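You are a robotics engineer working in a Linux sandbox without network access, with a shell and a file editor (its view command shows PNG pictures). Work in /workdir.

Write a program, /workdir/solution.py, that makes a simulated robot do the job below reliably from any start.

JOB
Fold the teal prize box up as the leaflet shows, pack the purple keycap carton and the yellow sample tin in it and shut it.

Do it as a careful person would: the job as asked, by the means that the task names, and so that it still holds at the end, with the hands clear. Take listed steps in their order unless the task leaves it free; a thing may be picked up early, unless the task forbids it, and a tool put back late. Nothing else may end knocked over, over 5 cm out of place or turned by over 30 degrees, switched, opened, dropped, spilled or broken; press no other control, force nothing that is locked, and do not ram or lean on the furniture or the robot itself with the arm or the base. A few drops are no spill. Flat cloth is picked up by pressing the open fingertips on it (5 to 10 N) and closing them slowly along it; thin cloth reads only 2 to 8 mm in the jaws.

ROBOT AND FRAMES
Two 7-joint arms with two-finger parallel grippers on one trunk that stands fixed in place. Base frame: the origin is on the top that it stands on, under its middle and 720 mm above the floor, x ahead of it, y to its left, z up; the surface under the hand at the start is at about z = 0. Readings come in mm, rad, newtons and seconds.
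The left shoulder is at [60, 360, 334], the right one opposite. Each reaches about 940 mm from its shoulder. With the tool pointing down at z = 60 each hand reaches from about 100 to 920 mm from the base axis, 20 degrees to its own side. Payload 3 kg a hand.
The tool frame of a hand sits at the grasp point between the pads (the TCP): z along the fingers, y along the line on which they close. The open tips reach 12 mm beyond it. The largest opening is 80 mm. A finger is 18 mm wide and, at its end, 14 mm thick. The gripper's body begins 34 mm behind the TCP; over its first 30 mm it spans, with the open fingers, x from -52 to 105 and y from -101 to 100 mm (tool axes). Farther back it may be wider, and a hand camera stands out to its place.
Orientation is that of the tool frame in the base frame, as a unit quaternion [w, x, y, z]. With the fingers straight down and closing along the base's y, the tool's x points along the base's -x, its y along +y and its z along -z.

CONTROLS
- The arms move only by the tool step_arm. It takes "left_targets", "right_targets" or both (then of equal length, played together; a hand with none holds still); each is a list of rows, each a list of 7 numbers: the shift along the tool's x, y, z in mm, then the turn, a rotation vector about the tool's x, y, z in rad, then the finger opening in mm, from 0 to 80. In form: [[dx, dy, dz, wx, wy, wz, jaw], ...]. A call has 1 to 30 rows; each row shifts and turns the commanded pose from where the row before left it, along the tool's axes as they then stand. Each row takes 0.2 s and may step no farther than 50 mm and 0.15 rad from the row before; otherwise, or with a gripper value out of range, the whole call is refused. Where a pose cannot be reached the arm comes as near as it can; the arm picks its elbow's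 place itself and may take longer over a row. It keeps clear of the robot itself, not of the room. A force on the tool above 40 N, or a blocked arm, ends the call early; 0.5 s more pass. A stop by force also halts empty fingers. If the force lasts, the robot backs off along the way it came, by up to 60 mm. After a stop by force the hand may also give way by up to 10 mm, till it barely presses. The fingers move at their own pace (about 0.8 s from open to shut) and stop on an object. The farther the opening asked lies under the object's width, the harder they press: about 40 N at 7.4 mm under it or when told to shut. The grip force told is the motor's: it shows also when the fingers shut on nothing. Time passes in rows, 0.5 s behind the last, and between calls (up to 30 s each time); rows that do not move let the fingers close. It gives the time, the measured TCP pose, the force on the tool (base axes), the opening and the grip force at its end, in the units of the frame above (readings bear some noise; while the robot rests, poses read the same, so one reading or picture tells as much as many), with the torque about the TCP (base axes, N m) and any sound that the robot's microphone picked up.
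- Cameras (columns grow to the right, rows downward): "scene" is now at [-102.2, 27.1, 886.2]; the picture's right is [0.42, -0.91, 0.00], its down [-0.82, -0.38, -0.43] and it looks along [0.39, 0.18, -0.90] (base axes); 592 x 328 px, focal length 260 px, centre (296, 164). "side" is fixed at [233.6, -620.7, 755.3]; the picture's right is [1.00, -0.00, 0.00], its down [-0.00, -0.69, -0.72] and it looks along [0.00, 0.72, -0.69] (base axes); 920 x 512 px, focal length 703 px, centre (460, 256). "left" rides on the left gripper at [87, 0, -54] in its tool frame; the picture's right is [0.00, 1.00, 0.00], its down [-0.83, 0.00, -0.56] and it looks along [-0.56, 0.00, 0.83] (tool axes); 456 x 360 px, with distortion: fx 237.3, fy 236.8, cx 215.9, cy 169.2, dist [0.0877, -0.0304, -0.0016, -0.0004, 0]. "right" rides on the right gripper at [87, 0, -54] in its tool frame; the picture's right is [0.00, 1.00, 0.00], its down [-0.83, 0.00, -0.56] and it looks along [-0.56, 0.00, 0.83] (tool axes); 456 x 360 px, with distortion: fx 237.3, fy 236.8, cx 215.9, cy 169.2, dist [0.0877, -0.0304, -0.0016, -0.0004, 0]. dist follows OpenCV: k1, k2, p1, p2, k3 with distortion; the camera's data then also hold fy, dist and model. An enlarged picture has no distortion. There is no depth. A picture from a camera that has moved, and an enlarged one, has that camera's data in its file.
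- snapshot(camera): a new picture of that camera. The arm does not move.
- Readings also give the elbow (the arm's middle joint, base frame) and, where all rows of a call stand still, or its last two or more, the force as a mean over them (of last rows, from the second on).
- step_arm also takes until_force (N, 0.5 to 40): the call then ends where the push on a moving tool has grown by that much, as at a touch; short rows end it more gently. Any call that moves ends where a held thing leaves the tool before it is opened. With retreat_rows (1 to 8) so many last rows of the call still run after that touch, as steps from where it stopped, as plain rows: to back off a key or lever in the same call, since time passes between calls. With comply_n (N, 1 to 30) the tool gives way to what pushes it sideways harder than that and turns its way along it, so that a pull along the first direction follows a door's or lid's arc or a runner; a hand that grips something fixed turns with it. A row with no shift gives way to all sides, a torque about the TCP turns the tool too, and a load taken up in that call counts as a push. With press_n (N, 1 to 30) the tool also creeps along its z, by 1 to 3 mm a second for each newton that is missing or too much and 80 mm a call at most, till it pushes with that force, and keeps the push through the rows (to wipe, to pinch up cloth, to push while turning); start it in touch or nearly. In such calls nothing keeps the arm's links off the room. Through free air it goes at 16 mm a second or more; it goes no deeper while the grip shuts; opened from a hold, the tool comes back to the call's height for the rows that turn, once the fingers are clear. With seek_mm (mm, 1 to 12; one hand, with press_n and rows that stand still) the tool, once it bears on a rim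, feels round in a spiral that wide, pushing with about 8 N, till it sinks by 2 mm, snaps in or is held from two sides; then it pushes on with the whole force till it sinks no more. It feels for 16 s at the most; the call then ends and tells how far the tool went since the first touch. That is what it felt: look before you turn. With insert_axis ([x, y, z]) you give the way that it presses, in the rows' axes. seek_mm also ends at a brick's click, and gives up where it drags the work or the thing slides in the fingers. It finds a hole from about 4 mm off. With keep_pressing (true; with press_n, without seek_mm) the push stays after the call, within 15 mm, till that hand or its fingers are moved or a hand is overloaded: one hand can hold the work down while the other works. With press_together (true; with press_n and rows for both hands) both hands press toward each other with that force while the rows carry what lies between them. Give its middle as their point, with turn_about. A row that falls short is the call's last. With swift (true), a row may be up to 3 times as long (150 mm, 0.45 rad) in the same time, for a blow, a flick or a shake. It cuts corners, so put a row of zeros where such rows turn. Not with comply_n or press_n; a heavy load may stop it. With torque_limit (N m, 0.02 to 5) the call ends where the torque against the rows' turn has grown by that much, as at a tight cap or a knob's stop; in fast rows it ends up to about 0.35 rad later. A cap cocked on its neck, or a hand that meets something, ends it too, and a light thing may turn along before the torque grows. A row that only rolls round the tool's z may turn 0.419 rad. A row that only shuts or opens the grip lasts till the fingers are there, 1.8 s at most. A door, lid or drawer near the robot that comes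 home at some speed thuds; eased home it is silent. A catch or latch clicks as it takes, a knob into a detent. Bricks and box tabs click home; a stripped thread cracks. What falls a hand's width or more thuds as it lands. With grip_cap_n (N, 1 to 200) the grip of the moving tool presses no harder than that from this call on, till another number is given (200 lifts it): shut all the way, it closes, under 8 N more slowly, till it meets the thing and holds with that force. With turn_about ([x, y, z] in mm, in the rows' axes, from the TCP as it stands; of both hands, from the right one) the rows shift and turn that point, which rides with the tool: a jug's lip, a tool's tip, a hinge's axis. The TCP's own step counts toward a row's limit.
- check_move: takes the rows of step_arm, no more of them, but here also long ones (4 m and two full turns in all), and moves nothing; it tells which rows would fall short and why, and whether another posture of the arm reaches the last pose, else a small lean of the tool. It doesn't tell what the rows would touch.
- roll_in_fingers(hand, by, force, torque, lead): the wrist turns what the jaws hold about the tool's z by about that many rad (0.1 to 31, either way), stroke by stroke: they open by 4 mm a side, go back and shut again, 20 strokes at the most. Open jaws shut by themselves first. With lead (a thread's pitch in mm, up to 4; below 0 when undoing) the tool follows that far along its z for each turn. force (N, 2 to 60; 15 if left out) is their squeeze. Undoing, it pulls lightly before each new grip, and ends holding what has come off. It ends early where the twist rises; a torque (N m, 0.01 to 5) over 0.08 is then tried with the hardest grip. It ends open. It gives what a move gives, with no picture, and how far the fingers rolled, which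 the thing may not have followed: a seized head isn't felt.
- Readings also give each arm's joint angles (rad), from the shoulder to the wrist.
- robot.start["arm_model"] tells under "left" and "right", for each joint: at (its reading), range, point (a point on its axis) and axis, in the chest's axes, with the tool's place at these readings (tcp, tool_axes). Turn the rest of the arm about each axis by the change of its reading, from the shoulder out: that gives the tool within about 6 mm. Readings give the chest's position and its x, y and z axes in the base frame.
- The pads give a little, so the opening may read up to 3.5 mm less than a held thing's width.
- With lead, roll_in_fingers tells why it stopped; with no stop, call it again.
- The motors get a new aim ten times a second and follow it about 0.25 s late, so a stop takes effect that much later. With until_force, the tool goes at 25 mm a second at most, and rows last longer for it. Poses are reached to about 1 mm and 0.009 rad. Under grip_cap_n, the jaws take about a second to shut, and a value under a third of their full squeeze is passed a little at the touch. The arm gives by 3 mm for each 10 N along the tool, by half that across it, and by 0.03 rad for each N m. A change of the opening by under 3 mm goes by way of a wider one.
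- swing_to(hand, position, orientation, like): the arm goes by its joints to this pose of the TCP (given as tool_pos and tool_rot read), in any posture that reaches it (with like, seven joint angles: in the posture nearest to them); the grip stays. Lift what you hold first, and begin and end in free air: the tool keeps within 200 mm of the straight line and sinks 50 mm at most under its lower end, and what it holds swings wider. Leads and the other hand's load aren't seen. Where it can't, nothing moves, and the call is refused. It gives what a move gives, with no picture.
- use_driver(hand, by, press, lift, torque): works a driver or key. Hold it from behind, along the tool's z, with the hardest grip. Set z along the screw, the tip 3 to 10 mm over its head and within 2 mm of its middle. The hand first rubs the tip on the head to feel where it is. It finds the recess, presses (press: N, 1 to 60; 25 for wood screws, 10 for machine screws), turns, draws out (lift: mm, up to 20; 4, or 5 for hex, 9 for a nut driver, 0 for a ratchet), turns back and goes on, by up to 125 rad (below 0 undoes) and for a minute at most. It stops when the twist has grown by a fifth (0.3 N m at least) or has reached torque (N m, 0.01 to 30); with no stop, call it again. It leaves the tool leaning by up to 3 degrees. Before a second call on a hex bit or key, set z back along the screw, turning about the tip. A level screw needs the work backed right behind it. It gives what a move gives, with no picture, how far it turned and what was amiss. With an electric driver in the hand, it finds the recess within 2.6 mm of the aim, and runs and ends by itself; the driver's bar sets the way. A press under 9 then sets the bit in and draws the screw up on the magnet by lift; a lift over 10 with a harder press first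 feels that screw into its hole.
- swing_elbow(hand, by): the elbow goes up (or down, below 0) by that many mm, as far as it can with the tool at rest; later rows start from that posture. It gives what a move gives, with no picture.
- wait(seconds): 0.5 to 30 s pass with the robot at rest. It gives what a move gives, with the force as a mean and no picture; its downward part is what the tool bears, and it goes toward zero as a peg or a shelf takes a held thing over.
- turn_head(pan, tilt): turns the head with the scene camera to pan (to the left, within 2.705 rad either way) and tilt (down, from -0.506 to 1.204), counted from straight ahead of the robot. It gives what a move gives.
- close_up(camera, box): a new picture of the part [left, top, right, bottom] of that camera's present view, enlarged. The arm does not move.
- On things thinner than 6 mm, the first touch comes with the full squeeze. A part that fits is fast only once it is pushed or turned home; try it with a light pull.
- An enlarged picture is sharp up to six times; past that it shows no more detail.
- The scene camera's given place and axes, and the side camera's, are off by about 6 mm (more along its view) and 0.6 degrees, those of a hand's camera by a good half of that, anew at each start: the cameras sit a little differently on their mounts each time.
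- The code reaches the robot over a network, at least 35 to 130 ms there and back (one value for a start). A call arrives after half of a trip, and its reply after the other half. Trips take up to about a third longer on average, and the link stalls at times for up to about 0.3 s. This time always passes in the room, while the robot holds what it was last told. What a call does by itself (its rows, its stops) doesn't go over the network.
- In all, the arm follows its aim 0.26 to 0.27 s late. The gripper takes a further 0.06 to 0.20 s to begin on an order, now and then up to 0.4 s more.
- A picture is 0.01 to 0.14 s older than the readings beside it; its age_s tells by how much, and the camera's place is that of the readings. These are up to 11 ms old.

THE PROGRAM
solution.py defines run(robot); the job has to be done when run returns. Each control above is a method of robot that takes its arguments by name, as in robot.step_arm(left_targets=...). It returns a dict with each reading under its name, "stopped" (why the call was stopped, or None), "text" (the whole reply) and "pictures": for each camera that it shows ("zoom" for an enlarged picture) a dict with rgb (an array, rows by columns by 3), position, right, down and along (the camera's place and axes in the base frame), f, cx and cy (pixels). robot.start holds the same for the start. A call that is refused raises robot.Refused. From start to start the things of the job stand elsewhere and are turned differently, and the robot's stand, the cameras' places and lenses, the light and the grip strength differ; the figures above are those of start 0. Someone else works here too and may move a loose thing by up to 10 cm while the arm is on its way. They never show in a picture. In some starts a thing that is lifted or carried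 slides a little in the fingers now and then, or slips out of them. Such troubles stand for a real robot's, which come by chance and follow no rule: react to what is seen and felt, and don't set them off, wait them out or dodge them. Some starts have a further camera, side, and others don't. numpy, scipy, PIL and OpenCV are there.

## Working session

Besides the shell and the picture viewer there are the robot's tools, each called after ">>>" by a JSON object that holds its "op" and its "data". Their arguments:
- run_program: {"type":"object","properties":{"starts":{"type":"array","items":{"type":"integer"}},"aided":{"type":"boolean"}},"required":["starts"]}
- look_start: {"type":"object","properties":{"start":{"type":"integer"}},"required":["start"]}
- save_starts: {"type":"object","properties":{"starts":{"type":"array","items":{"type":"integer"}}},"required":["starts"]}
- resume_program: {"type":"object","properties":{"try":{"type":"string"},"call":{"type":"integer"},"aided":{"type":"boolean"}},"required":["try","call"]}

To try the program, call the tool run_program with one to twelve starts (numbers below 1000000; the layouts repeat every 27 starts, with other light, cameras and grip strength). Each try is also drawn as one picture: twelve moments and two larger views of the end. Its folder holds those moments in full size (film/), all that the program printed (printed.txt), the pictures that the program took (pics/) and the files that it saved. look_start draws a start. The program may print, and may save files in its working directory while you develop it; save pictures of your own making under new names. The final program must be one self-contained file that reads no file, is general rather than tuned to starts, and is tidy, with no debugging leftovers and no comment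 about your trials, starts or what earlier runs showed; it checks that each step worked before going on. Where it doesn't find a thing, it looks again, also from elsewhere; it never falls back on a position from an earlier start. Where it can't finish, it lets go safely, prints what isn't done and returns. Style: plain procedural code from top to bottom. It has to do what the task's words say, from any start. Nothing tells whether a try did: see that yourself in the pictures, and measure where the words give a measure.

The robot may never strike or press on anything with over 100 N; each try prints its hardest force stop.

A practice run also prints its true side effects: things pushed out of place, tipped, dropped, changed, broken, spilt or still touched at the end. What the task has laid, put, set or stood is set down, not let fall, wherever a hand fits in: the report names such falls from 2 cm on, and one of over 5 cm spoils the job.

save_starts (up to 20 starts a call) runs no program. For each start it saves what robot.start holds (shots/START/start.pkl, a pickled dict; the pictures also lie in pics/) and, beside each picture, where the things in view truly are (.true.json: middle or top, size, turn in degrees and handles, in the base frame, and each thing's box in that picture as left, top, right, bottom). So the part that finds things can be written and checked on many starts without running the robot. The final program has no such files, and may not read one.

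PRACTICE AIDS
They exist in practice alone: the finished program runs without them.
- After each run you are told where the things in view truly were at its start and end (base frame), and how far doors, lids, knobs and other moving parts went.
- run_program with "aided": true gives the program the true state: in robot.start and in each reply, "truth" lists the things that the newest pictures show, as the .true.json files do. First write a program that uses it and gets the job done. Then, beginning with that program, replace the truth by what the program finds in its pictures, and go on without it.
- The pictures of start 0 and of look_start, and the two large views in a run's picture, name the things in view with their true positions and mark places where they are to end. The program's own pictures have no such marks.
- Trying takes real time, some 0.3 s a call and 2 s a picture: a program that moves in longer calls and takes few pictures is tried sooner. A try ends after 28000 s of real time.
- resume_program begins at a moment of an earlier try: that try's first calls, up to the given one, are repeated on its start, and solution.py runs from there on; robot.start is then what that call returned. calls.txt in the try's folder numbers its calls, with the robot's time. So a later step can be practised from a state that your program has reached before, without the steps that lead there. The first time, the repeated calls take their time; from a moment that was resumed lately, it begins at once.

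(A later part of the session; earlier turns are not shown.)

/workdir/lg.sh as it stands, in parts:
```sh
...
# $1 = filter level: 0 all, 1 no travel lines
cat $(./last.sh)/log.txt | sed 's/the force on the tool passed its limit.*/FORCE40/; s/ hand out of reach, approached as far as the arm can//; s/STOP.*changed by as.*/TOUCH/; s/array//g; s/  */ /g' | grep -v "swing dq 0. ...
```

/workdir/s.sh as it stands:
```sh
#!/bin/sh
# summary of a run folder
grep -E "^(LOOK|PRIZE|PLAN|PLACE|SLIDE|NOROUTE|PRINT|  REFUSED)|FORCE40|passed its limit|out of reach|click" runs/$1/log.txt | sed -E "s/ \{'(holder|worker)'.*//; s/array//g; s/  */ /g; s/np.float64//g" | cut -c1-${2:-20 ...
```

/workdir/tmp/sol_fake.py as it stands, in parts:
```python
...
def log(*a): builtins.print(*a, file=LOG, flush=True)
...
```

View /workdir/runs/061_start2/film.png

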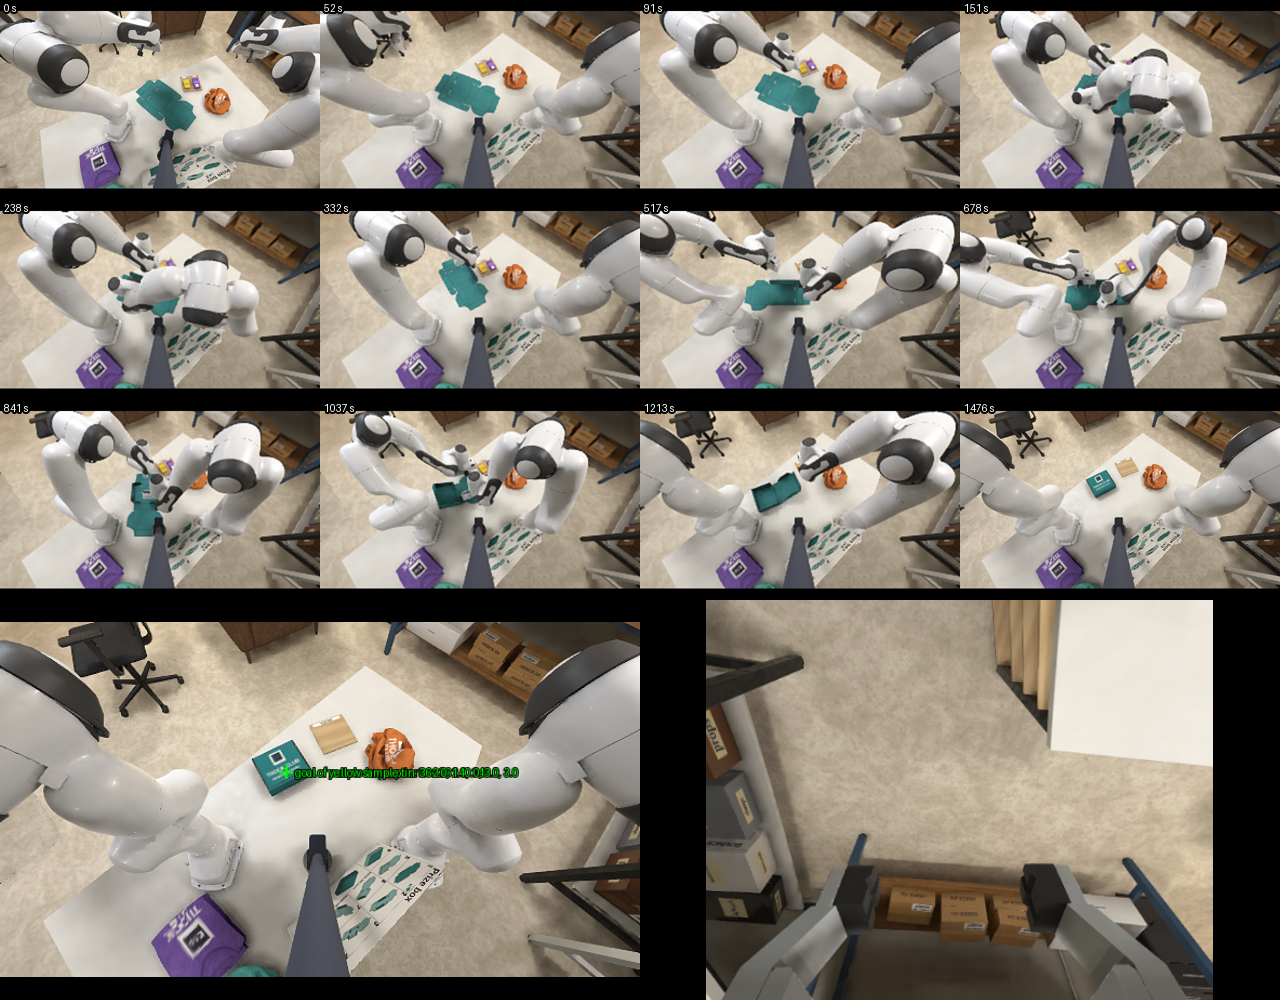

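```bash
cd /workdir && for s in 23 5 9; do echo "== $s"; ./s.sh 061_start$s 190 | grep -vE "^(PLACE|SLIDE)" | awk '!/^LOOK/ || $7<0.85 || /FW/' | uniq | cut -c1-200; done
```

```text
== 23
PLAN right side 15 t 113.4 [278.9 188.8 -7.2]
NOROUTE left [[-1.12, -0.3, -0.03, 2.2, -0.01, 1.25, -0.49], [0.47, 0.11, -0.0, 2.66, 0.0, 0.37, 0.35], [1.89, 0.51, -0.56, 2.13, 0.0, 0.55, 1.52]]
NOROUTE left [[0.39, 0.1, 0.08, 2.67, -0.03, 0.38, 0.37], [-1.15, -0.3, 0.0, 2.2, 0.0, 1.25, -0.5], [1.86, 0.5, -0.52, 2.14, -0.04, 0.55, 1.55]]
PLAN right side 15 t 199.7 [277.7 190.7 -7.1]
NOROUTE left [[-1.17, -0.3, 0.02, 2.2, 0.0, 1.25, -0.51], [0.47, 0.1, 0.0, 2.67, -0.0, 0.37, 0.34], [1.89, 0.51, -0.55, 2.13, 0.0, 0.55, 1.52]]
 t231 l [156.6 0.3 12.3] e [0. 0. 0.] F [ 0.6 -0.3 0.4] j 0.0 STOP row 6 (left hand): the force on the tool passed its limit a 
PRINT right side: the left hand was stopped or fell short
NOROUTE left [[0.37, 0.11, 0.09, 2.67, -0.04, 0.36, 0.37], [-1.15, -0.3, 0.0, 2.2, 0.0, 1.25, -0.5], [1.84, 0.51, -0.5, 2.12, -0.04, 0.56, 1.55]]
PLAN right side 5 t 250.6 [277.7 190.2 -7.2]
NOROUTE left [[-1.12, -0.3, -0.02, 2.2, -0.01, 1.25, -0.49], [0.47, 0.1, -0.0, 2.67, 0.0, 0.37, 0.34], [1.89, 0.51, -0.55, 2.13, -0.0, 0.55, 1.52]]
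LOOK 9 hover pic 21 share 0.66 len 700 moved [1.8 0.9 1.2] err [2.5 1.1 1.1] 
NOROUTE left [[0.45, 0.1, -0.0, 2.66, 0.0, 0.38, 0.35], [-1.15, -0.3, 0.0, 2.2, 0.0, 1.25, -0.5], [1.85, 0.5, -0.52, 2.13, -0.04, 0.54, 1.52]]
PLAN right side 24 t 358.4 [291.3 108.6 16.9]
PLAN left side 17 t 430.3 [289.8 109.7 16.9]
LOOK 16 park pic 36 share 0.81 len 2534 moved [ 2.2 -0.9 -0.2] err [-0.2 0.8 -0.4] {'LS': (80, 79, 73.3)}
PLAN right back ear 21 t 501.4 [290.6 108.7 16.6]
 REFUSED swing left [-1.53, 1.12, 1.52, 2.82, -1.33, 1.14, -3.22] [0.84, 0.117, 0.03, 2.648, -0.016, 0.38, -0.979] it found no way there; nothing moved
 REFUSED swing left [-1.53, 1.12, 1.52, 2.82, -1.33, 1.14, -3.22] [0.84, 0.117, 0.03, 2.646, -0.016, 0.382, -0.979] it found no way there; nothing moved
PRINT right back ear: the arms have no free way
PLAN right back ear 21 t 525.0 [297.6 110.3 17.7]
LOOK 19 park pic 42 share 0.73 len 2324 moved [1.5 1.7 0.1] err [ 0.4 -0.8 0.4] {'RBE': (88, 88, 84.9)}
LOOK 20 park pic 43 share 0.83 len 3346 moved [7.6 2.3 1.2] err [ 6.5 -0.1 1.5] {'RBE': (92, 92, 84.9)}
PLAN right front ear 14 t 593.0 [298.3 110.7 17.5]
LOOK 22 park pic 48 share 0.73 len 2576 moved [ 2.4 -0.3 0.1] err [ 0.5 1.1 -0.3] {'RFE': (88, 88, 82.5)}
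LOOK 23 park pic 49 share 0.77 len 3528 moved [ 8.1 -1.4 1.2] err [ 6.2 -0. 0.7] {'RFE': (96, 96, 82.5)}
PLAN left front ear 13 t 658.7 [299. 110.8 17.7]
PLAN left back ear 20 t 740.3 [321.7 139.4 30.2]
PLAN front wall 20 t 838.1 [340.9 180.7 0.3]
 t895 r [-59.7 -64.4 72.8] e [0. 0. 0.] F [-0.1 2.1 5.9] j 55.8 STOP row 3 (right hand): the force on the tool passed its limit 
PRINT front wall: the right hand was stopped or fell short
LOOK 33 park pic 66 share 0.68 len 1582 moved [ 1.6 -9.2 -1. ] err [ 0.5 -16.5 -0.2] {'FW': (70, 70, 57.7), 'WT': (60, 60, 10.4), 'IW': (70, 70, 35.7)}
LOOK 34 park pic 67 share 0.57 len 3934 moved [ 2.1 22.8 -0.9] err [ 0.5 15.5 -0.1] {'FW': (30, 30, 57.7), 'WT': (40, 39, 10.4), 'IW': (25, 24, 35.7)}
LOOK 35 park pic 74 share 0.33 len 15554 moved [ 1.9 37.8 -0.9] err [ 0.1 30.5 -0.1] {'FW': (30, 29, 57.7), 'WT': (40, 41, 10.4), 'IW': (25, 25, 34.7)}
LOOK 36 park pic 83 share 0.35 len 30114 moved [ 1.8 39.2 -0.9] err [-0.1 31.9 -0. ] {'FW': (30, 26, 57.7), 'WT': (40, 41, 10.4), 'IW': (25, 25, 34.7)}
PRINT Not finished, since the box is not to be found. Not done: front wall, back wall, left lid wing, right lid wing, lid flap, purple keycap carton, yellow sample tin, lid.
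== 5
PLAN left side 12 t 124.1 [ 209.6 -151. -175.3]
PLAN right side 20 t 233.6 [ 297.8 -61.3 -209.4]
LOOK 10 park pic 23 share 0.78 len 3682 moved [ 0.6 -3.7 0.5] err [ 1.8 -3.5 0.8] {'RS': (88, 87, 75.0)}
PLAN left back ear 21 t 309.2 [ 298.2 -61.1 -209.3]
 REFUSED swing right [-1.43, 1.1, 1.52, 2.85, -1.34, 1.07, -2.88] [0.672, 0.117, 0.073, 2.648, -0.023, 0.372, 1.827] it found no way there; nothing moved
PRINT left back ear: the arms have no free way
LOOK 11 park pic 24 share 0.75 len 1778 moved [-6.6 -1.1 -1.3] err [-4.8 -4.7 -0.6] {'LBE': (8, 8, 0.0)}
LOOK 12 park pic 25 share 0.73 len 3598 moved [-6.7 -1. -1.3] err [-5. -4.6 -0.6] {'LBE': (16, 15, 0.0)}
PLAN left back ear 23 t 336.4 [ 304.6 -63.5 -210.6]
 REFUSED swing right [-1.44, 1.09, 1.51, 2.85, -1.34, 1.06, -2.87] [0.152, 0.162, 0.552, 2.616, 0.483, 0.382, -1.857] it found no way there; nothing moved
PRINT left back ear: the arms have no free way
LOOK 13 park pic 26 share 0.76 len 1778 moved [0.7 0.1 0.1] err [-4.3 -4.5 -0.5] {'LBE': (12, 11, 0.0)}
PLAN left back ear 17 t 359.0 [ 304. -63.2 -210.5]
 REFUSED swing right [-1.44, 1.09, 1.52, 2.85, -1.34, 1.06, -2.87] [0.752, 0.134, -0.01, 2.618, 0.007, 0.389, -1.365] it found no way there; nothing moved
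PRINT left back ear: the arms have no free way
LOOK 14 park pic 27 share 0.78 len 1764 moved [-0.2 -0.1 -0.1] err [-4.5 -4.6 -0.5] {'LBE': (12, 12, 0.0)}
LOOK 16 park pic 29 share 0.73 len 1512 moved [-1.2 2.3 0.8] err [-2.2 -4.7 0.8] 
LOOK 17 park pic 30 share 0.71 len 3038 moved [-6.8 1.7 -0.2] err [-7.8 -5.3 -0.2] 
PLAN left front ear 19 t 421.9 [ 286.8 -141.7 -180.2]
LOOK 18 hover pic 32 share 0.79 len 1204 moved [8.7 6.2 0.8] err [0.9 0.8 0.6] 
LOOK 19 park pic 35 share 0.71 len 2618 moved [-1.9 -1.5 -0.2] err [ 0.1 -0.7 0.5] {'LFE': (85, 85, 83.4)}
LOOK 20 park pic 36 share 0.73 len 3290 moved [-9.4 -4.5 -1.3] err [-7.4 -3.7 -0.6] {'LFE': (85, 86, 83.4)}
PLAN right front ear 17 t 485.5 [ 287.4 -143.3 -180.7]
LOOK 22 park pic 41 share 0.67 len 3262 moved [-3.6 0.5 -0.3] err [-0.5 -0.3 0.5] {'RFE': (85, 85, 85.1)}
LOOK 23 park pic 42 share 0.77 len 3164 moved [-4.8 -2. -0.2] err [-1.7 -2.9 0.7] {'RFE': (85, 85, 85.1)}
PLAN left back ear 18 t 545.5 [ 281.7 -144.1 -179.3]
PLAN right back ear 19 t 649.5 [ 242.9 -236.3 -309.4]
 t693 l [54.9 77.2 48. ] e [0. 0. 0.] F [ 1.8 0.4 -0.8] j 2.6 STOP row 1 (right hand): the force on the tool passed its limit 
PRINT right back ear: the left hand was stopped or fell short
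LOOK 29 park pic 52 share 0.82 len 1638 moved [1.6 1. 0.6] err [4.8 0.7 0. ] {'RBE': (85, 85, 86.0)}
LOOK 30 hover pic 53 share 0.78 len 504 moved [ 6. -0.4 1. ] err [10.8 0.2 1. ] 
PLAN front wall 17 t 748.3 [ 303.5 -113.6 -209.6]
 t804 l [ 59.7 -62.1 64.4] e [0. 0. 0.] F [0.4 0. 4.7] j 57.8 STOP row 6 (left hand): the force on the tool passed its limit a 
PRINT front wall: the left hand was stopped or fell short
LOOK 33 park pic 57 share 0.94 len 1666 moved [0.2 2.5 1. ] err [-0. -3.7 -0.1] {'FW': (50, 51, 55.0), 'WT': (40, 41, 5.1), 'IW': (58, 58, 49.2)}
PLAN front wall 16 t 817.2 [ 299.8 -118.7 -208.1]
 REFUSED swing right [-1.37, 0.84, 1.54, 2.82, -1.33, 0.87, -2.88] [0.714, 0.168, 0.009, 2.567, -0.009, 0.407, 0.239] it found no way there; nothing moved
PRINT front wall: the arms have no free way
LOOK 34 park pic 58 share 0.95 len 1582 moved [0.1 0.1 0.1] err [ 0. -3.6 -0. ] {'FW': (50, 51, 51.2), 'WT': (40, 40, 5.1), 'IW': (58, 58, 46.9)}
PLAN front wall 19 t 875.3 [ 321.6 -157.2 -209.5]
 t934 l [ 58.8 -63.2 70.7] e [0. 0. 0.] F [-0. -1.5 6.1] j 58.1 STOP row 5 (left hand): the force on the tool passed its limit a 
PRINT front wall: the left hand was stopped or fell short
LOOK 38 park pic 63 share 0.96 len 1736 moved [2.3 0.6 1.3] err [-0.1 -5. 0.5] {'FW': (50, 50, 54.1), 'WT': (40, 41, 5.2), 'IW': (58, 58, 49.5)}
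LOOK 40 park pic 65 share 0.77 len 1736 moved [-2.5 -3. 0.2] err [-3.5 -4. 0.2] 
PLAN front wall 27 t 987.6 [ 262.5 -177. -179.8]
 REFUSED swing right [-1.47, 0.84, 1.56, 2.85, -1.33, 0.87, -3.43] [0.955, 0.037, 0.066, 2.766, -0.002, 0.34, 1.028] it found no way there; nothing moved
 REFUSED swing right [-1.47, 0.84, 1.56, 2.85, -1.33, 0.87, -3.43] [0.955, 0.035, 0.066, 2.766, -0.002, 0.34, 1.028] it found no way there; nothing moved
PRINT front wall: the arms have no free way
LOOK 41 park pic 66 share 0.93 len 1750 moved [-3.3 -0.6 -0.6] err [-6.8 -4.6 -0.4] {'FW': (50, 47, 48.5), 'WT': (40, 40, 5.2), 'IW': (58, 58, 46.7)}
PLAN front wall 11 t 1013.8 [ 265.8 -176.4 -180.4]
 REFUSED swing right [-1.47, 0.84, 1.55, 2.85, -1.33, 0.87, -0.28] [0.946, 0.042, 0.063, 2.759, -0.007, 0.335, 1.011] it found no way there; nothing moved
 REFUSED swing right [-1.47, 0.84, 1.55, 2.85, -1.33, 0.87, -0.28] [0.946, 0.042, 0.063, 2.759, -0.007, 0.337, 1.011] it found no way there; nothing moved
PRINT front wall: the arms have no free way
LOOK 42 park pic 67 share 0.55 len 1554 moved [-2.1 11.3 0.6] err [-8.8 6.7 0.2] {'FW': (30, 31, 48.5), 'WT': (40, 40, 5.2), 'IW': (25, 25, 46.7)}
LOOK 43 park pic 68 share 0.38 len 2772 moved [-2.6 68. 0.6] err [-8.9 63.5 0.2] {'FW': (0, 0, 48.5), 'WT': (18, 18, 5.2), 'IW': (6, 6, 46.7)}
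LOOK 44 park pic 75 share 0.33 len 10906 moved [ 8.4 86.1 -0.7] err [ 2.2 81.4 -1.1] {'FW': (0, 0, 48.5), 'WT': (18, 17, 5.2), 'IW': (6, 5, 46.7)}
LOOK 45 park pic 84 share 0.28 len 19082 moved [ 8.2 86.3 -0.4] err [ 2. 81.6 -0.8] {'FW': (0, 0, 48.5), 'WT': (18, 17, 5.2), 'IW': (6, 5, 46.7)}
PRINT Not finished, since the box is not to be found. Not done: front wall, back wall, left lid wing, right lid wing, lid flap, purple keycap carton, yellow sample tin, lid.
== 9
PLAN left side 12 t 87.5 [ 268.7 -174.6 -175.2]
PLAN left side 11 t 162.0 [ 268. -176.1 -175.3]
PLAN right side 16 t 264.6 [ 276.3 -139.8 -229.3]
 REFUSED swing right [-1.43, 1.2, 1.45, 2.85, -1.34, 1.02, -0.98] [-1.117, -0.298, -0.031, 2.197, -0.007, 1.253, -0.497] it found no way there; nothing moved
 REFUSED swing right [-1.43, 1.2, 1.45, 2.85, -1.34, 1.02, -0.98] [-0.25, 0.522, 1.354, 2.655, -1.009, 0.616, -2.018] it found no way there; nothing moved
PRINT right side: the arms have no free way
PLAN right side 23 t 321.0 [ 300.1 -96.3 -219.7]
LOOK 13 park pic 29 share 0.79 len 3696 moved [-0.6 -0.5 0. ] err [ 1.2 -0.1 0.4] {'RS': (84, 84, 74.8)}
PLAN right back ear 20 t 396.8 [ 302.2 -95.2 -219.6]
LOOK 15 park pic 34 share 0.76 len 2646 moved [ 0.1 -0.5 -0.3] err [ 1.4 -1.2 0.1] {'RBE': (85, 85, 84.2)}
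PLAN left front ear 18 t 493.0 [ 278.5 -180.5 -179.4]
PLAN right front ear 18 t 563.4 [ 279.4 -183.9 -179.5]
PLAN left back ear 10 t 627.6 [ 278.9 -184.2 -179.3]
PLAN front wall 20 t 689.2 [ 280.2 -180.9 -179.4]
LOOK 25 park pic 56 share 0.95 len 2800 moved [ 1.3 1.5 -0.1] err [ 1.1 0.1 -0.2] {'FW': (50, 50, 51.4), 'WT': (40, 40, 35.5), 'IW': (58, 58, 70.5)}
PLAN front wall 25 t 794.9 [ 277.9 -183.1 -179.2]
 REFUSED swing right [-1.46, 0.84, 1.53, 2.82, -1.32, 0.88, -3.47] [0.925, 0.063, 0.075, 2.73, -0.016, 0.347, 1.026] it found no way there; nothing moved
PRINT front wall: the arms have no free way
LOOK 26 park pic 57 share 0.98 len 1764 moved [-0. 0.7 -0. ] err [ 1.1 0.7 -0.2] {'FW': (50, 50, 51.4), 'WT': (40, 39, 35.5), 'IW': (58, 58, 70.5)}
PLAN front wall 17 t 823.0 [ 277.9 -183.7 -179.2]
LOOK 28 park pic 62 share 0.87 len 2982 moved [-1.9 -0.5 -1.4] err [-3.7 -0.7 -0.8] {'FW': (30, 21, 21.4), 'WT': (40, 41, 35.8), 'IW': (25, 26, 70.9)}
PLAN front wall 23 t 951.8 [ 259.9 -219.3 -169.9]
 REFUSED swing right [-1.58, 0.84, 1.57, 2.87, -1.34, 0.87, -0.54] [-0.314, 0.534, 1.316, 2.611, -0.991, 0.63, -1.114] it found no way there; nothing moved
PRINT front wall: the arms have no free way
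LOOK 31 park pic 65 share 0.89 len 1582 moved [0. 0.1 0. ] err [-0.2 -1.6 0.1] {'FW': (30, 24, 21.0), 'WT': (40, 39, 35.8), 'IW': (25, 25, 70.8)}
LOOK 33 park pic 67 share 0.83 len 1694 moved [0.7 0.6 0.5] err [ 1.1 -1.4 -0.5] 
PLAN front wall 19 t 1008.6 [ 279.2 -220.5 -189.5]
LOOK 34 hover pic 69 share 0.81 len 1190 moved [ 0.5 -3.4 0.2] err [ 1.6 -4.8 -0.2] 
 t1032 l [ -0.5 -205.6 12.4] e [0. 0. 0.] F [-0.5 -0.7 -1.1] j 0.7 STOP row 5 (left hand): the force on the tool passed its limit a 
PRINT front wall: the left hand was stopped or fell short
LOOK 35 park pic 70 share 0.82 len 1652 moved [ 2.3 -14. 0. ] err [ 0.8 -19.3 -0.2] {'FW': (50, 50, 20.4), 'WT': (40, 40, 35.7), 'IW': (58, 58, 70.6)}
PRINT Not finished, since a step would not work. Not done: front wall, back wall, left lid wing, right lid wing, lid flap, purple keycap carton, yellow sample tin, lid.
```

```bash
cd /workdir && cat > d.sh <<'E'
#!/bin/sh
# d.sh run t0 t1 : detail between sim times
awk -v a=$2 -v b=$3 '{ if (match($1,/^t[0-9]+$/)) t=substr($1,2)+0; if (t>=a && t<=b) print }' runs/$1/log.txt | grep -v "swing dq 0.0" | sed -E 's/the force on the tool passed its limit.*/FORCE40/; s/STOP row ([0-9]+) .*(changed by|line|push).*/TOUCH \1/; s/array//g; s/  */ /g; s/\((left|right) hand\): //' | cut -c1-${4:-180}
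E
chmod +x d.sh; ./d.sh 061_start2 55 90; echo; ./d.sh 061_start2 110 160; echo; ./d.sh 061_start2 195 225
```

```text
 t64 r [ 59. 0.1 104.9] e [-0.2 0.1 -0.1] F [ 0.2 -0.5 0.1] j 76.2 
 t66 l [-157.2 -0. 105.2] e [-0.1 -0. 0.2] F [0.2 0.3 0.2] j 0.0 
LOOK 1 hover pic 9 share 0.96 len 1120 moved [ 0.6 -0.6 0.2] err [-0.2 -0.4 0.4] 
 t68 r [59.2 3. 41.1] e [-0.1 3. -0.7] F [0.3 0.6 0.4] j 76.2 
 t69 r [59.2 -1.8 22.4] e [-0. -1.8 0.6] F [0.3 0. 0.6] j 76.2 
 t71 r [58.9 -3.2 18. ] e [-0.3 -3.2 0. ] F [-0.5 -0.3 1. ] j 76.2 TOUCH 8
 t73 r [58.9 -3.5 17.5] e [-0.3 -3.5 0. ] F [-2.2 8.3 25.1] j 76.1 
 t74 l [-157.8 0.2 34.7] e [-0.7 0.2 -0.5] F [ 0.1 -0.1 -0.5] j 0.0 
 t75 l [-158.1 -0.9 14.8] e [-1. -0.9 -0.4] F [-0. 0.1 0. ] j 0.0 
 t77 l [-156.5 0.1 12.5] e [0. 0. 0.] F [ 0.3 -0.1 0.1] j 0.0 STOP row 6 FORCE40
PRINT left side: the left hand was stopped or fell short
 t78 r [ 60.4 -4.9 106.4] e [ 1.3 -1.2 1.4] F [ 0.1 0.4 -0.9] j 75.9 
 t79 l [-156.2 -1.4 103.1] e [ 0.3 -1.5 -1.9] F [-0.6 -0.1 0.8] j 0.0 

 t113 r [ 58.8 0.7 104.8] e [-0.4 0.7 -0.2] F [-0.3 -1. 0. ] j 75.9 
 t114 l [-157.4 -0.1 105. ] e [-0.3 -0.1 0. ] F [-0.3 0.3 1.1] j 0.0 
LOOK 3 hover pic 12 share 0.95 len 1120 moved [ 0.9 -0.9 0.2] err [ 0.2 -0.9 0.4] 
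 t116 r [59.1 -0.8 40.9] e [-0.1 -0.8 -0.9] F [ 0.3 0.6 -1. ] j 75.9 
 t118 r [59.2 -0.8 22.4] e [-0. -0.8 0.6] F [0.4 0.2 0.6] j 75.9 
 t120 r [59.5 -0.6 18.1] e [ 0.2 -0.6 0. ] F [ 0.2 -0. 0.7] j 75.9 TOUCH 10
 t122 r [59.5 -0.9 17.7] e [ 0.3 -0.9 0. ] F [-1.5 7.9 25.4] j 76.0 
 t123 l [-156.2 -0.3 33.4] e [ 0.9 -0.3 -1.8] F [-0.3 -1.4 0. ] j 0.0 
 t124 l [-157.9 0.6 17.2] e [-0.8 0.6 2. ] F [ 0.5 -0.6 -1. ] j 0.0 
 t126 l [-157.8 0.2 12.4] e [-0.7 0.2 0. ] F [-0.3 0.5 1. ] j 0.0 TOUCH 8
 t128 l [-157.1 0.7 14. ] e [-1. 0.7 0.4] F [-0.4 -0.5 -0.2] j 0.0 
 t128 l [-157.2 0.4 13. ] e [-1.6 0.4 -0.2] F [ 1.2 -0.5 -0.1] j 0.0 
 t131 l [-151.3 1.1 12.7] e [-0. 1.1 -0.5] F [ 0.1 0.5 -0.9] j 0.0 TOUCH 8
 edge error 0.18778905903736387 table 1.0
 t132 l [-149.5 0.1 15.6] e [-4.3 0.1 1.9] F [-9.6 -1.2 -0.9] j 0.0 
 t134 l [-147.8 -1. 25.3] e [-4. -1. -0.5] F [-7.9 0.4 -1.5] j 0.0 
 > 15 LS=13 @[[317, 152, 2], 156, 0] 
 t136 l [-128.8 0.4 49.5] e [ 0. 0.4 -0.1] F [-1.2 0.3 -0.4] j 0.0 
 > lifted LS=2 @[[317, 152, 2], 156, 0] 
 t138 l [-157.5 -0.3 35. ] e [-1. -0.3 -0.9] F [-0.4 0.4 -0.2] j 0.0 
 > rest LS=2 @[[317, 152, 2], 156, 0] 
 t140 l [-151.2 0.2 20.6] e [-0.3 0.2 -0.4] F [-0. -0.9 -0.3] j 0.0 
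 t143 l [-118.7 -0. 43.2] e [-0. -0. -0.5] F [ 0.5 -1. -0.1] j 0.0 
 > 70 LS=2 @[[317, 152, 2], 156, 0] 
 t146 l [-77.1 0.3 40.2] e [-0.4 0.3 -0.1] F [ 0.1 -1.2 0. ] j 0.0 
 > peak LS=2 @[[317, 152, 2], 156, 0] 
 t153 l [-130. 0.3 40.7] e [-0.1 0.3 -1.9] F [-0.1 -0.1 -0.1] j 0.0 
 t155 l [-129.7 0.1 82.5] e [ 0.2 0.1 -0.1] F [-0.2 0.5 0.5] j 0.0 
 > done LS=2 @[[317, 153, 2], 156, 0] 
 t156 l [-131.1 0.5 111.8] e [-1.2 0.5 -0.8] F [0.6 0.5 0.2] j 0.0 
 t156 l [-159.1 -0.7 102.4] e [-2. -0.7 -2.6] F [-0.3 0.3 1. ] j 0.0 
 t158 r [58.8 -0.7 94.6] e [ -0.4 -0.7 -10.4] F [ 0.7 -0. 0.7] j 75.9 
 t158 r [ 60.1 0.3 105. ] e [0.9 0.3 0. ] F [-1.1 -0.4 0. ] j 75.9 
 t159 r [ 59.9 0.2 105. ] e [0.6 0.2 0. ] F [0.5 0.8 0.5] j 75.9 

 t195 l [-157.5 -0. 105. ] e [-0.4 -0. 0. ] F [-0.5 0.2 0.8] j 0.0 
LOOK 5 hover pic 17 share 0.95 len 1148 moved [-1.1 -0.7 -0. ] err [-1.4 -1.2 0.4] 
 t197 r [79.9 0.7 40.9] e [ 0.3 0.7 -0.1] F [-0.2 -0.8 -0.5] j 75.9 
 t198 r [79.1 -0.7 20.2] e [-0.6 -0.7 -0.8] F [-0. 0.3 0.1] j 75.9 
 t200 r [79.9 -0.6 17.1] e [ 0.2 -0.6 0. ] F [-0.2 0.5 0. ] j 75.9 TOUCH 9
 t202 r [80. -1.5 16.6] e [ 0.4 -1.5 0. ] F [-2.4 10.4 25.3] j 76.0 
 t203 l [-156.5 -0. 34.1] e [ 0.6 -0. -1.1] F [-0.6 1.1 0.3] j 0.0 
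 t205 l [-157.6 0.3 14.8] e [-0.5 0.3 -0.4] F [-0.3 0.3 -0.6] j 0.0 
 t206 l [-157.2 0.2 12.4] e [-0.1 0.2 0. ] F [ 0.4 -0.2 0.2] j 0.0 TOUCH 5
 t207 l [-156.3 -0.2 14. ] e [-0.2 -0.2 0.4] F [0.4 0.3 0.5] j 0.0 
 t208 l [-155.2 0.3 14.1] e [0.4 0.3 0.9] F [ 0.2 -0.2 -0.4] j 0.0 
 t211 l [-149.4 -0.2 15.2] e [ 0. -0.2 2. ] F [-0.2 0.4 -0.1] j 0.0 TOUCH 12
 edge error -1.6748520192658933 table 1.0
 t212 l [-147.9 -0.4 14.2] e [-4.5 -0.4 2. ] F [-7.8 -0.8 -0.2] j 0.0 
 t214 l [-145. -1.1 26.4] e [-3.1 -1.1 2.1] F [-10.1 -1.6 -0.7] j 0.0 
 > 15 LS=16 @[[316, 156, 2], 156, 0] 
 t217 l [-129.3 -0.5 51.3] e [-2.3 -0.5 3.2] F [-7.3 0.6 2.7] j 0.0 
 > lifted LS=49 RS=2 @[[315, 156, 2], 156, 0] 
 t219 l [-153.8 1.4 35.6] e [0.9 1.4 1.2] F [0.4 0.3 0. ] j 0.0 
 > rest BW=1 LS=21 RS=2 @[[315, 156, 2], 156, 0] 
 t220 l [-148.7 0.6 20.5] e [ 0.4 0.6 -0.5] F [-0.6 0.9 -0.2] j 0.0 
 t223 l [-117.7 0.7 46. ] e [-0.8 0.7 2.3] F [-3.9 0.5 -0.2] j 0.0 
 > 70 BW=1 LS=64 RS=2 @[[315, 156, 2], 156, 0] 
```

```bash
cd /workdir && grep -h -A9 "edge error" runs/061_start{23,5,9,2}/log.txt | grep -E "edge error|> 15|> lifted" | sed -E 's/@.*//; s/(LBE|RBE|LFE|RFE)=[0-9]+ //g; s/([0-9]\.[0-9])[0-9]+/\1/g' | paste - - - | sed 's/  */ /g' | cut -c1-200; ./d.sh 061_start23 135 175
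```

```text
 edge error 1.4 table 1.0	 > 15 RS=12 	 > lifted RS=7 
 edge error 0.1 table 1.8	 > 15 RS=22 	 > lifted LS=1 RS=53 
 edge error -0.7 table 1.7	 > 15 LS=12 RS=75 	 > lifted LS=44 RS=75 
 edge error 2.0 table 0.6	 > 15 FW=4 IW=2 LS=73 RS=90 WT=2 	 > lifted IW=43 LS=73 RS=90 WT=24 
 edge error 0.8 table 1.4	 > 15 LS=13 	 > lifted LS=45 
 edge error 0.4 table 1.6	 > 15 LS=75 RS=11 	 > lifted LS=75 RS=45 
 edge error -1.5 table 1.4	 > 15 FW=3 IW=3 LS=90 RS=75 WT=4 	 > lifted IW=52 LS=90 RS=75 WT=14 
 edge error 3.3 table 3.5	 > 15 FW=64 IW=48 LS=90 RS=75 WT=5 	 > lifted FW=68 IW=51 LS=90 RS=75 WT=6 
 edge error 1.0 table 2.2	 > 15 LS=12 	 > lifted LS=3 
 edge error 0.0 table 1.7	 > 15 LS=16 	 > lifted LS=49 
 edge error -0.6 table 0.1	 > 15 LS=74 RS=12 	 > lifted LS=74 RS=46 
 edge error -1.1 table 1.6	 > 15 FW=2 IW=3 LS=90 RS=75 WT=3 	 > lifted IW=53 LS=90 RS=75 WT=14 
 edge error 5.0 table 1.7	 > 15 FW=52 IW=68 LLW=0 LS=90 RS=75 WT=36 	 > lifted FW=52 IW=68 LLW=0 LS=90 RS=75 WT=36 
 edge error 0.1 table 1.0	 > 15 LS=13 	 > lifted LS=2 
 edge error -1.6 table 1.0	 > 15 LS=16 	 > lifted LS=49 RS=2 
 edge error 2.7 table 1.7	 > 15 LBE=-0 LS=72 RS=14 	 > lifted LBE=-0 LS=72 RS=46 
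 edge error -1.5 table 1.1	 > 15 FW=3 IW=4 LLW=0 LS=90 RS=74 WT=4 	 > lifted IW=20 LLW=0 LS=90 RS=74 WT=44 
 edge error 4.0 table 1.4	 > 15 BW=25 FW=90 IW=90 LLW=12 LS=90 RS=89 WT=89 	 > lifted BW=25 FW=90 IW=90 LLW=42 LS=90 RS=89 WT=89 
 edge error 1.3 table 0.8	 > 15 BW=25 FW=90 IW=90 LLW=95 LS=89 RLW=12 RS=89 WT=89 	 > lifted BW=25 FW=90 IW=90 LLW=95 LS=89 RLW=48 RS=89 WT=89 
 edge error 2.6 table 1.6	 > 15 BW=24 FW=90 IW=90 LLW=95 LS=89 LF=11 RLW=94 RS=89 WT=89 	 > lifted BW=24 FW=90 IW=90 LLW=95 LS=89 LF=45 RLW=94 RS=89 WT=89 
 t135 r [-56.9 -0.2 104.4] e [-0.2 -0.2 -0.6] F [ 0.7 -0.2 -0.4] j 76.1 
 t137 l [157.4 -0.1 104.9] e [ 0.3 -0.1 -0.1] F [0.9 0.1 0.4] j 0.0 
LOOK 5 hover pic 13 share 1.00 len 910 moved [-1.7 -0.7 0.2] err [-1.9 0.1 0. ] 
 t139 r [-55.9 -1.3 41.5] e [ 0.8 -1.3 0.5] F [-0.2 -0. -0.3] j 76.1 
 t140 r [-55.3 -0.9 21. ] e [ 1.3 -0.9 -0. ] F [-0.4 0.8 0.4] j 76.1 
 t142 r [-56.2 -0.4 17.3] e [ 0.5 -0.4 0. ] F [-0.3 0.4 0.4] j 76.1 TOUCH 7
 t144 r [-56.1 0.2 16.5] e [0.6 0.2 0. ] F [-1.1 -8.9 26.3] j 76.3 
 t145 l [158.1 -0.2 34.8] e [ 1. -0.2 -0.4] F [ 0.2 -0.8 -0.9] j 0.0 
 t146 l [156.8 -0.1 14.6] e [-0.3 -0.1 -0.6] F [-0.6 -0.9 -0.3] j 0.0 
 t148 l [157. -0. 12.4] e [-0.1 -0. 0. ] F [ 0.7 -0.4 0.6] j 0.0 TOUCH 5
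 t149 l [156.1 0.6 14. ] e [-0. 0.6 0.4] F [1.1 0.3 0.2] j 0.0 
 t150 l [156. 0.6 13.9] e [0.4 0.6 0.7] F [ 0.3 -0.3 0.2] j 0.0 
 t152 l [152.6 0.3 14.5] e [-0. 0.3 1.3] F [ 0.1 -0.8 -0.2] j 0.0 TOUCH 7
 edge error 1.472517257620824 table 1.0
 t153 l [151.2 -0.3 13.7] e [ 4.7 -0.3 1.5] F [11.3 2. 0.2] j 0.0 
 t155 l [149.4 0.4 25.2] e [4.4 0.4 0.9] F [ 9.6 0.3 -1.4] j 0.0 
 > 15 RS=12 @[[277, 190, 2], -7, 0] 
 t157 l [130.3 -0.2 49.1] e [ 0.1 -0.2 1. ] F [0.9 0.2 0. ] j 0.0 
 > lifted RS=7 @[[277, 190, 2], -7, 0] 
 t160 l [158.2 0.2 34.5] e [0.4 0.2 0.1] F [0.3 0.1 0.5] j 0.0 
 > rest RS=7 @[[277, 190, 2], -7, 0] 
 t161 l [152.8 -0.1 21.7] e [ 0.6 -0.1 0.7] F [ 0.7 -0.4 -0.5] j 0.0 
 t164 l [119.8 -0.5 44. ] e [-0.2 -0.5 0.3] F [-0.2 -0.1 0.4] j 0.0 
 > 70 RS=7 @[[277, 190, 2], -7, 0] 
 t167 l [78.6 -1. 40.9] e [ 0.6 -1. 0.6] F [0.3 0.2 0. ] j 0.0 
 > peak RS=7 @[[277, 190, 2], -7, 0] 
 t174 l [132.3 0.2 44. ] e [1.2 0.2 1.4] F [-0.5 0.5 -0.5] j 0.0 
```

```bash
cd /workdir && f() { ./d.sh $1 $2 $3 | sed -E 's/(LBE|RBE|LFE|RFE|LLW)=-?[0-9]+ //g; s/@.*//' ; }; f 061_start2 855 900; echo; f 061_start23 872 900; echo; f 061_start9 728 780
```

```text
 t855 l [ -0.1 -165.9 62.8] e [-0.1 -3.1 4.2] F [ 4.9 -9. 11.5] j 0.0 
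 > lifted IW=20 LS=90 RS=74 WT=44 
 t857 l [ -1.8 -202. 37.1] e [-1.8 0.9 -0.9] F [ 0.5 -0.2 -0.2] j 0.0 
 > rest IW=6 LS=90 RS=74 WT=18 
 t858 l [ -1.9 -229.6 35.9] e [-1.9 0.3 -2.1] F [-0.4 0.8 0. ] j 0.0 
 t860 l [ 57.7 -226.9 18.9] e [-2.3 -0.9 -0.3] F [ 0. -3.9 2.2] j 58.1 
 t865 l [ 59.7 -163.5 86.6] e [-0.3 -0.3 -0.1] F [ 0.3 -2.2 0.4] j 58.2 
 > 90 FW=30 IW=17 LS=89 RS=74 WT=44 
 t868 l [ 59.7 -92.9 102.6] e [-0.3 -0.8 0.4] F [-1.3 -1.6 2.1] j 58.1 
 > 132 FW=81 IW=13 LS=90 RS=74 WT=38 
 t870 l [ 59. -71. 93.3] e [-1. -1.3 1.2] F [-0.8 -3.3 0.9] j 58.1 
 > 156 FW=91 IW=16 LS=90 RS=76 WT=45 
 t873 l [ 58.4 -61.3 73.5] e [-1.6 -1.2 2.7] F [ 3.1 -3.1 7.9] j 58.0 
 > 180 FW=91 IW=27 LS=90 RS=82 WT=59 
 t874 l [ 58.1 -61.6 59.6] e [-1.9 0.5 3.1] F [ 3.6 2.6 14.5] j 58.8 
 > 200 FW=91 IW=29 LS=90 RS=92 WT=77 
 t876 l [ 58.9 -67.1 45.8] e [-1.1 1.5 0.4] F [0.8 1. 2.6] j 58.3 
 > 220 FW=90 IW=50 LS=90 RS=88 WT=83 
 t878 l [ 58.3 -71.8 40.3] e [-1.7 2.3 0.3] F [0.5 2.1 3. ] j 58.6 
 > 235 FW=88 IW=55 LS=90 RS=89 WT=87 
 t879 l [ 58.8 -76.7 24.4] e [-1.2 0.2 0.2] F [-0.4 1.4 0.9] j 58.6 
 > down FW=89 IW=63 LS=90 RS=90 WT=96 
 t880 l [ 60.8 -53.6 24.7] e [0.8 0.3 0.5] F [ 0.7 -2. 0.2] j 44.0 
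 t882 l [ 60.3 -62.9 24.5] e [0.3 0. 0.3] F [ 1. -0.9 1. ] j 26.1 
 > 26 FW=89 IW=63 LS=90 RS=90 WT=96 
 t884 l [ 60.6 -69.3 26.7] e [ 0.6 -2.4 2.5] F [ 3.5 -5.3 3.8] j 8.9 
 > 0 FW=90 IW=109 LS=90 RS=88 WT=71 
 t886 l [ 59.8 -70.1 26.8] e [-0.2 -0.3 2.6] F [7.6 0.1 8. ] j 9.2 
 > 4 FW=90 IW=111 LS=90 RS=88 WT=69 
 t887 l [ 59.4 -71.3 26.5] e [-0.6 1.3 2.4] F [4.8 1.9 5.8] j 10.2 
 > 8 FW=90 IW=112 LS=90 RS=88 WT=68 
 t889 l [ 59.2 -71.7 26. ] e [-0.8 -0.8 1.8] F [1.1 0.2 2.6] j 9.0 
 > 0 FW=90 IW=103 LS=90 RS=89 WT=78 
 t891 l [ 60.1 -71. 25.9] e [ 0.1 -0.7 1.7] F [1.1 0. 6.7] j 9.1 ['heard: click, click']
 > -3 FW=90 IW=101 LS=90 RS=89 WT=80 
 t893 l [ 58.6 -70.8 23.2] e [-1.4 0.1 -1. ] F [ 0.4 0.7 -0.3] j 10.6 
 t896 l [ 58.4 -71.3 21.6] e [-1.6 -0.4 0. ] F [ 3.5 7.7 25.6] j 10.6 
 > pressed FW=90 IW=90 LS=90 RS=89 WT=90 
 t898 l [ 58.7 -71.1 22. ] e [-1.3 -0.2 0.4] F [ 0.8 -0.4 -0.2] j 29.7 
 > done FW=90 IW=90 LS=90 RS=89 WT=89 
 t899 l [ 58.8 -69.9 96.9] e [-1.2 1. -8.1] F [ 0.2 -0.5 -0.1] j 29.7 
 t900 l [ 60. -70.8 104.5] e [ 0. 0.1 -0.5] F [-0.5 -0.1 -0.1] j 29.7 

 t874 r [ -0.5 -167.6 59.3] e [-0.5 -1.2 0.8] F [-0.3 -5. 5.4] j 0.0 
 > lifted IW=43 LS=73 RS=90 WT=24 
 t876 r [ -0.5 -207.2 36.5] e [-0.5 -0.6 -1.4] F [ 0.2 -0.1 0.5] j 0.0 
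 > rest IW=18 LS=73 RS=90 WT=8 
 t877 r [ -0.5 -233.7 36.9] e [-0.5 -0.1 -1. ] F [0.2 0.3 0.7] j 0.0 
 t879 r [ -61.4 -228.7 19.7] e [-1.4 1. 0.5] F [-0.7 -0.5 0.4] j 57.5 
 t884 r [ -60.3 -167.7 86.5] e [-0.3 -0.8 -0.2] F [-0.1 -2.5 0.6] j 57.0 
 > 90 FW=32 IW=38 LS=73 RS=89 WT=22 
 t887 r [-60.5 -96.1 102.5] e [-0.5 -0.4 0.3] F [ 0.5 -0.5 1. ] j 57.3 
 > 132 FW=84 IW=32 LS=73 RS=90 WT=18 
 t890 r [-60.1 -74.5 91.4] e [-0.1 -1.1 -0.7] F [-0.7 -4.2 2.5] j 56.4 
 > 156 FW=91 IW=41 LS=74 RS=90 WT=25 
 t892 r [-60.4 -65.6 76.9] e [-0.4 -1.8 6.1] F [ -3.7 -11.5 17.4] j 55.2 
 > 180 FW=92 IW=62 LS=77 RS=89 WT=20 
 t894 r [-60.2 -64.7 71.4] e [-0.2 1.1 14.9] F [ -7.3 -13.2 36.1] j 54.7 
 > 200 FW=92 IW=68 LS=79 RS=90 WT=22 
 t895 r [-59.7 -64.4 72.8] e [0. 0. 0.] F [-0.1 2.1 5.9] j 55.8 STOP row 3 FORCE40
PRINT front wall: the right hand was stopped or fell short
 t896 r [-60.8 -64.3 102.4] e [-1.1 0. -2.6] F [0. 0.4 0.2] j 58.0 
 t897 l [91.2 53. 44.8] e [-0.1 -0.4 -0.1] F [ 1. -0.4 -0.1] j 26.1 
 t898 l [ 90.3 52.8 105.7] e [-1. -0.6 0.7] F [ 0.2 0.2 -0.1] j 26.1 

 t730 l [ 1.7 -165.1 61.1] e [ 1.7 -1.8 3.1] F [ 4.2 -7.6 10. ] j 0.1 
 > lifted IW=53 LS=90 RS=75 WT=14 
 t732 l [ -0.5 -203.5 38.1] e [-0.5 -0. 0.7] F [ 0.2 -0.5 0. ] j 0.1 
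 > rest FW=1 IW=22 LS=90 RS=75 WT=2 
 t734 l [ -0.8 -229.9 38.1] e [-0.8 0.6 0.7] F [-0.9 0. 0.7] j 0.1 
 t736 l [ 59.3 -226.3 20.1] e [-0.7 0.2 0.9] F [-0.3 -2.1 -0.8] j 58.3 
 t741 l [ 60.2 -163.1 87.2] e [0.2 0.6 0.5] F [ 0.2 -2.6 0.9] j 58.1 
 > 90 FW=34 IW=46 LS=90 RS=75 WT=14 
 t744 l [ 59.9 -92.1 103.2] e [-0.1 0.4 1. ] F [-1. -0.7 0.3] j 58.2 
 > 132 FW=87 IW=36 LS=90 RS=74 WT=10 
 t747 l [ 59.9 -69.4 92.8] e [-0.1 0.7 0.7] F [ 0.7 -4.5 1.7] j 57.7 
 > 156 FW=91 IW=50 LS=90 RS=76 WT=16 
 t749 l [ 60.5 -61.2 75.6] e [ 0.5 -0.7 4.8] F [ 1.3 -8.2 10.6] j 57.4 
 > 180 FW=92 IW=75 LS=90 RS=78 WT=12 
 t751 l [ 59.8 -59.5 68.1] e [-0.2 3.1 11.6] F [ 3. -7.1 26.3] j 57.5 
 > 200 FW=92 IW=83 LS=90 RS=79 WT=13 
 t752 l [ 60.2 -64.7 53.4] e [0.2 4.3 8. ] F [-0.5 0. 16.7] j 58.6 
 > 220 FW=90 IW=107 LS=90 RS=82 WT=15 
 t754 l [ 59.8 -67.9 47.8] e [-0.2 6.7 7.8] F [ 2. 3.3 15.1] j 58.8 
 > 235 FW=89 IW=110 LS=90 RS=83 WT=21 
 t756 l [ 59.3 -70. 33.4] e [-0.7 7.3 9.2] F [ 0. 7. 14.9] j 59.1 
 > down FW=89 IW=113 LS=90 RS=85 WT=34 
 t757 l [ 60.5 -51.2 26.7] e [0.5 3.1 2.5] F [-0.9 -0.3 5.9] j 44.3 
 t758 l [ 60.4 -60.2 26.9] e [0.4 3.1 2.7] F [-2.4 1.3 4.8] j 34.7 
 > 26 FW=90 IW=119 LS=89 RS=85 WT=28 
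 t761 l [ 61.3 -68.4 26.3] e [ 1.3 -1. 2.1] F [ 4.1 -8.6 8.5] j 8.9 
 > 0 FW=91 IW=122 LS=90 RS=88 WT=57 
 t762 l [ 61.2 -69.1 26. ] e [1.2 1.2 1.8] F [ 2.2 -0.2 3.1] j 9.3 
 > 4 FW=90 IW=122 LS=90 RS=88 WT=58 
 t764 l [ 60.4 -70.6 25.9] e [0.4 2.4 1.8] F [-0.5 2. 1.7] j 10.4 
 > 8 FW=90 IW=121 LS=90 RS=88 WT=58 
 t766 l [ 60. -70.9 25.5] e [-0. 0.4 1.3] F [ 0.6 -2.1 2.9] j 8.8 
 > 0 FW=90 IW=119 LS=90 RS=88 WT=60 
 t767 l [ 60.1 -70.8 25.7] e [ 0.1 -0.1 1.5] F [-0. -2.1 0.8] j 8.9 
 > -3 FW=90 IW=119 LS=90 RS=88 WT=61 
 t769 l [ 59.6 -70.6 25.6] e [-0.4 0.7 1.4] F [-0.9 2. 1.8] j 11.5 
 t771 l [ 59.6 -70. 24. ] e [-0.4 1.3 0. ] F [ 3.1 -4.9 24.5] j 12.6 
 > pressed FW=90 IW=108 LS=90 RS=88 WT=68 
 t774 l [ 59.5 -70.3 25.4] e [-0.5 1. 1.4] F [0.1 1.7 1.4] j 30.4 
 > done FW=89 IW=107 LS=90 RS=87 WT=57 
 t775 l [ 59.5 -71.1 95.4] e [-0.5 0.2 -9.6] F [ 0.6 1.1 -0.3] j 30.4 
 t776 l [ 59.3 -71.5 104.4] e [-0.7 -0.2 -0.6] F [-0.9 0.1 -1. ] j 30.4 
 t778 l [ 0.7 -205.8 102.4] e [ 0.7 0.2 -2.6] F [0.2 0.2 0.5] j 30.4 
 t779 r [-89.2 54.2 38.9] e [ 0.3 0.2 -7.1] F [ 1. -0.4 0.3] j 29.8 
```

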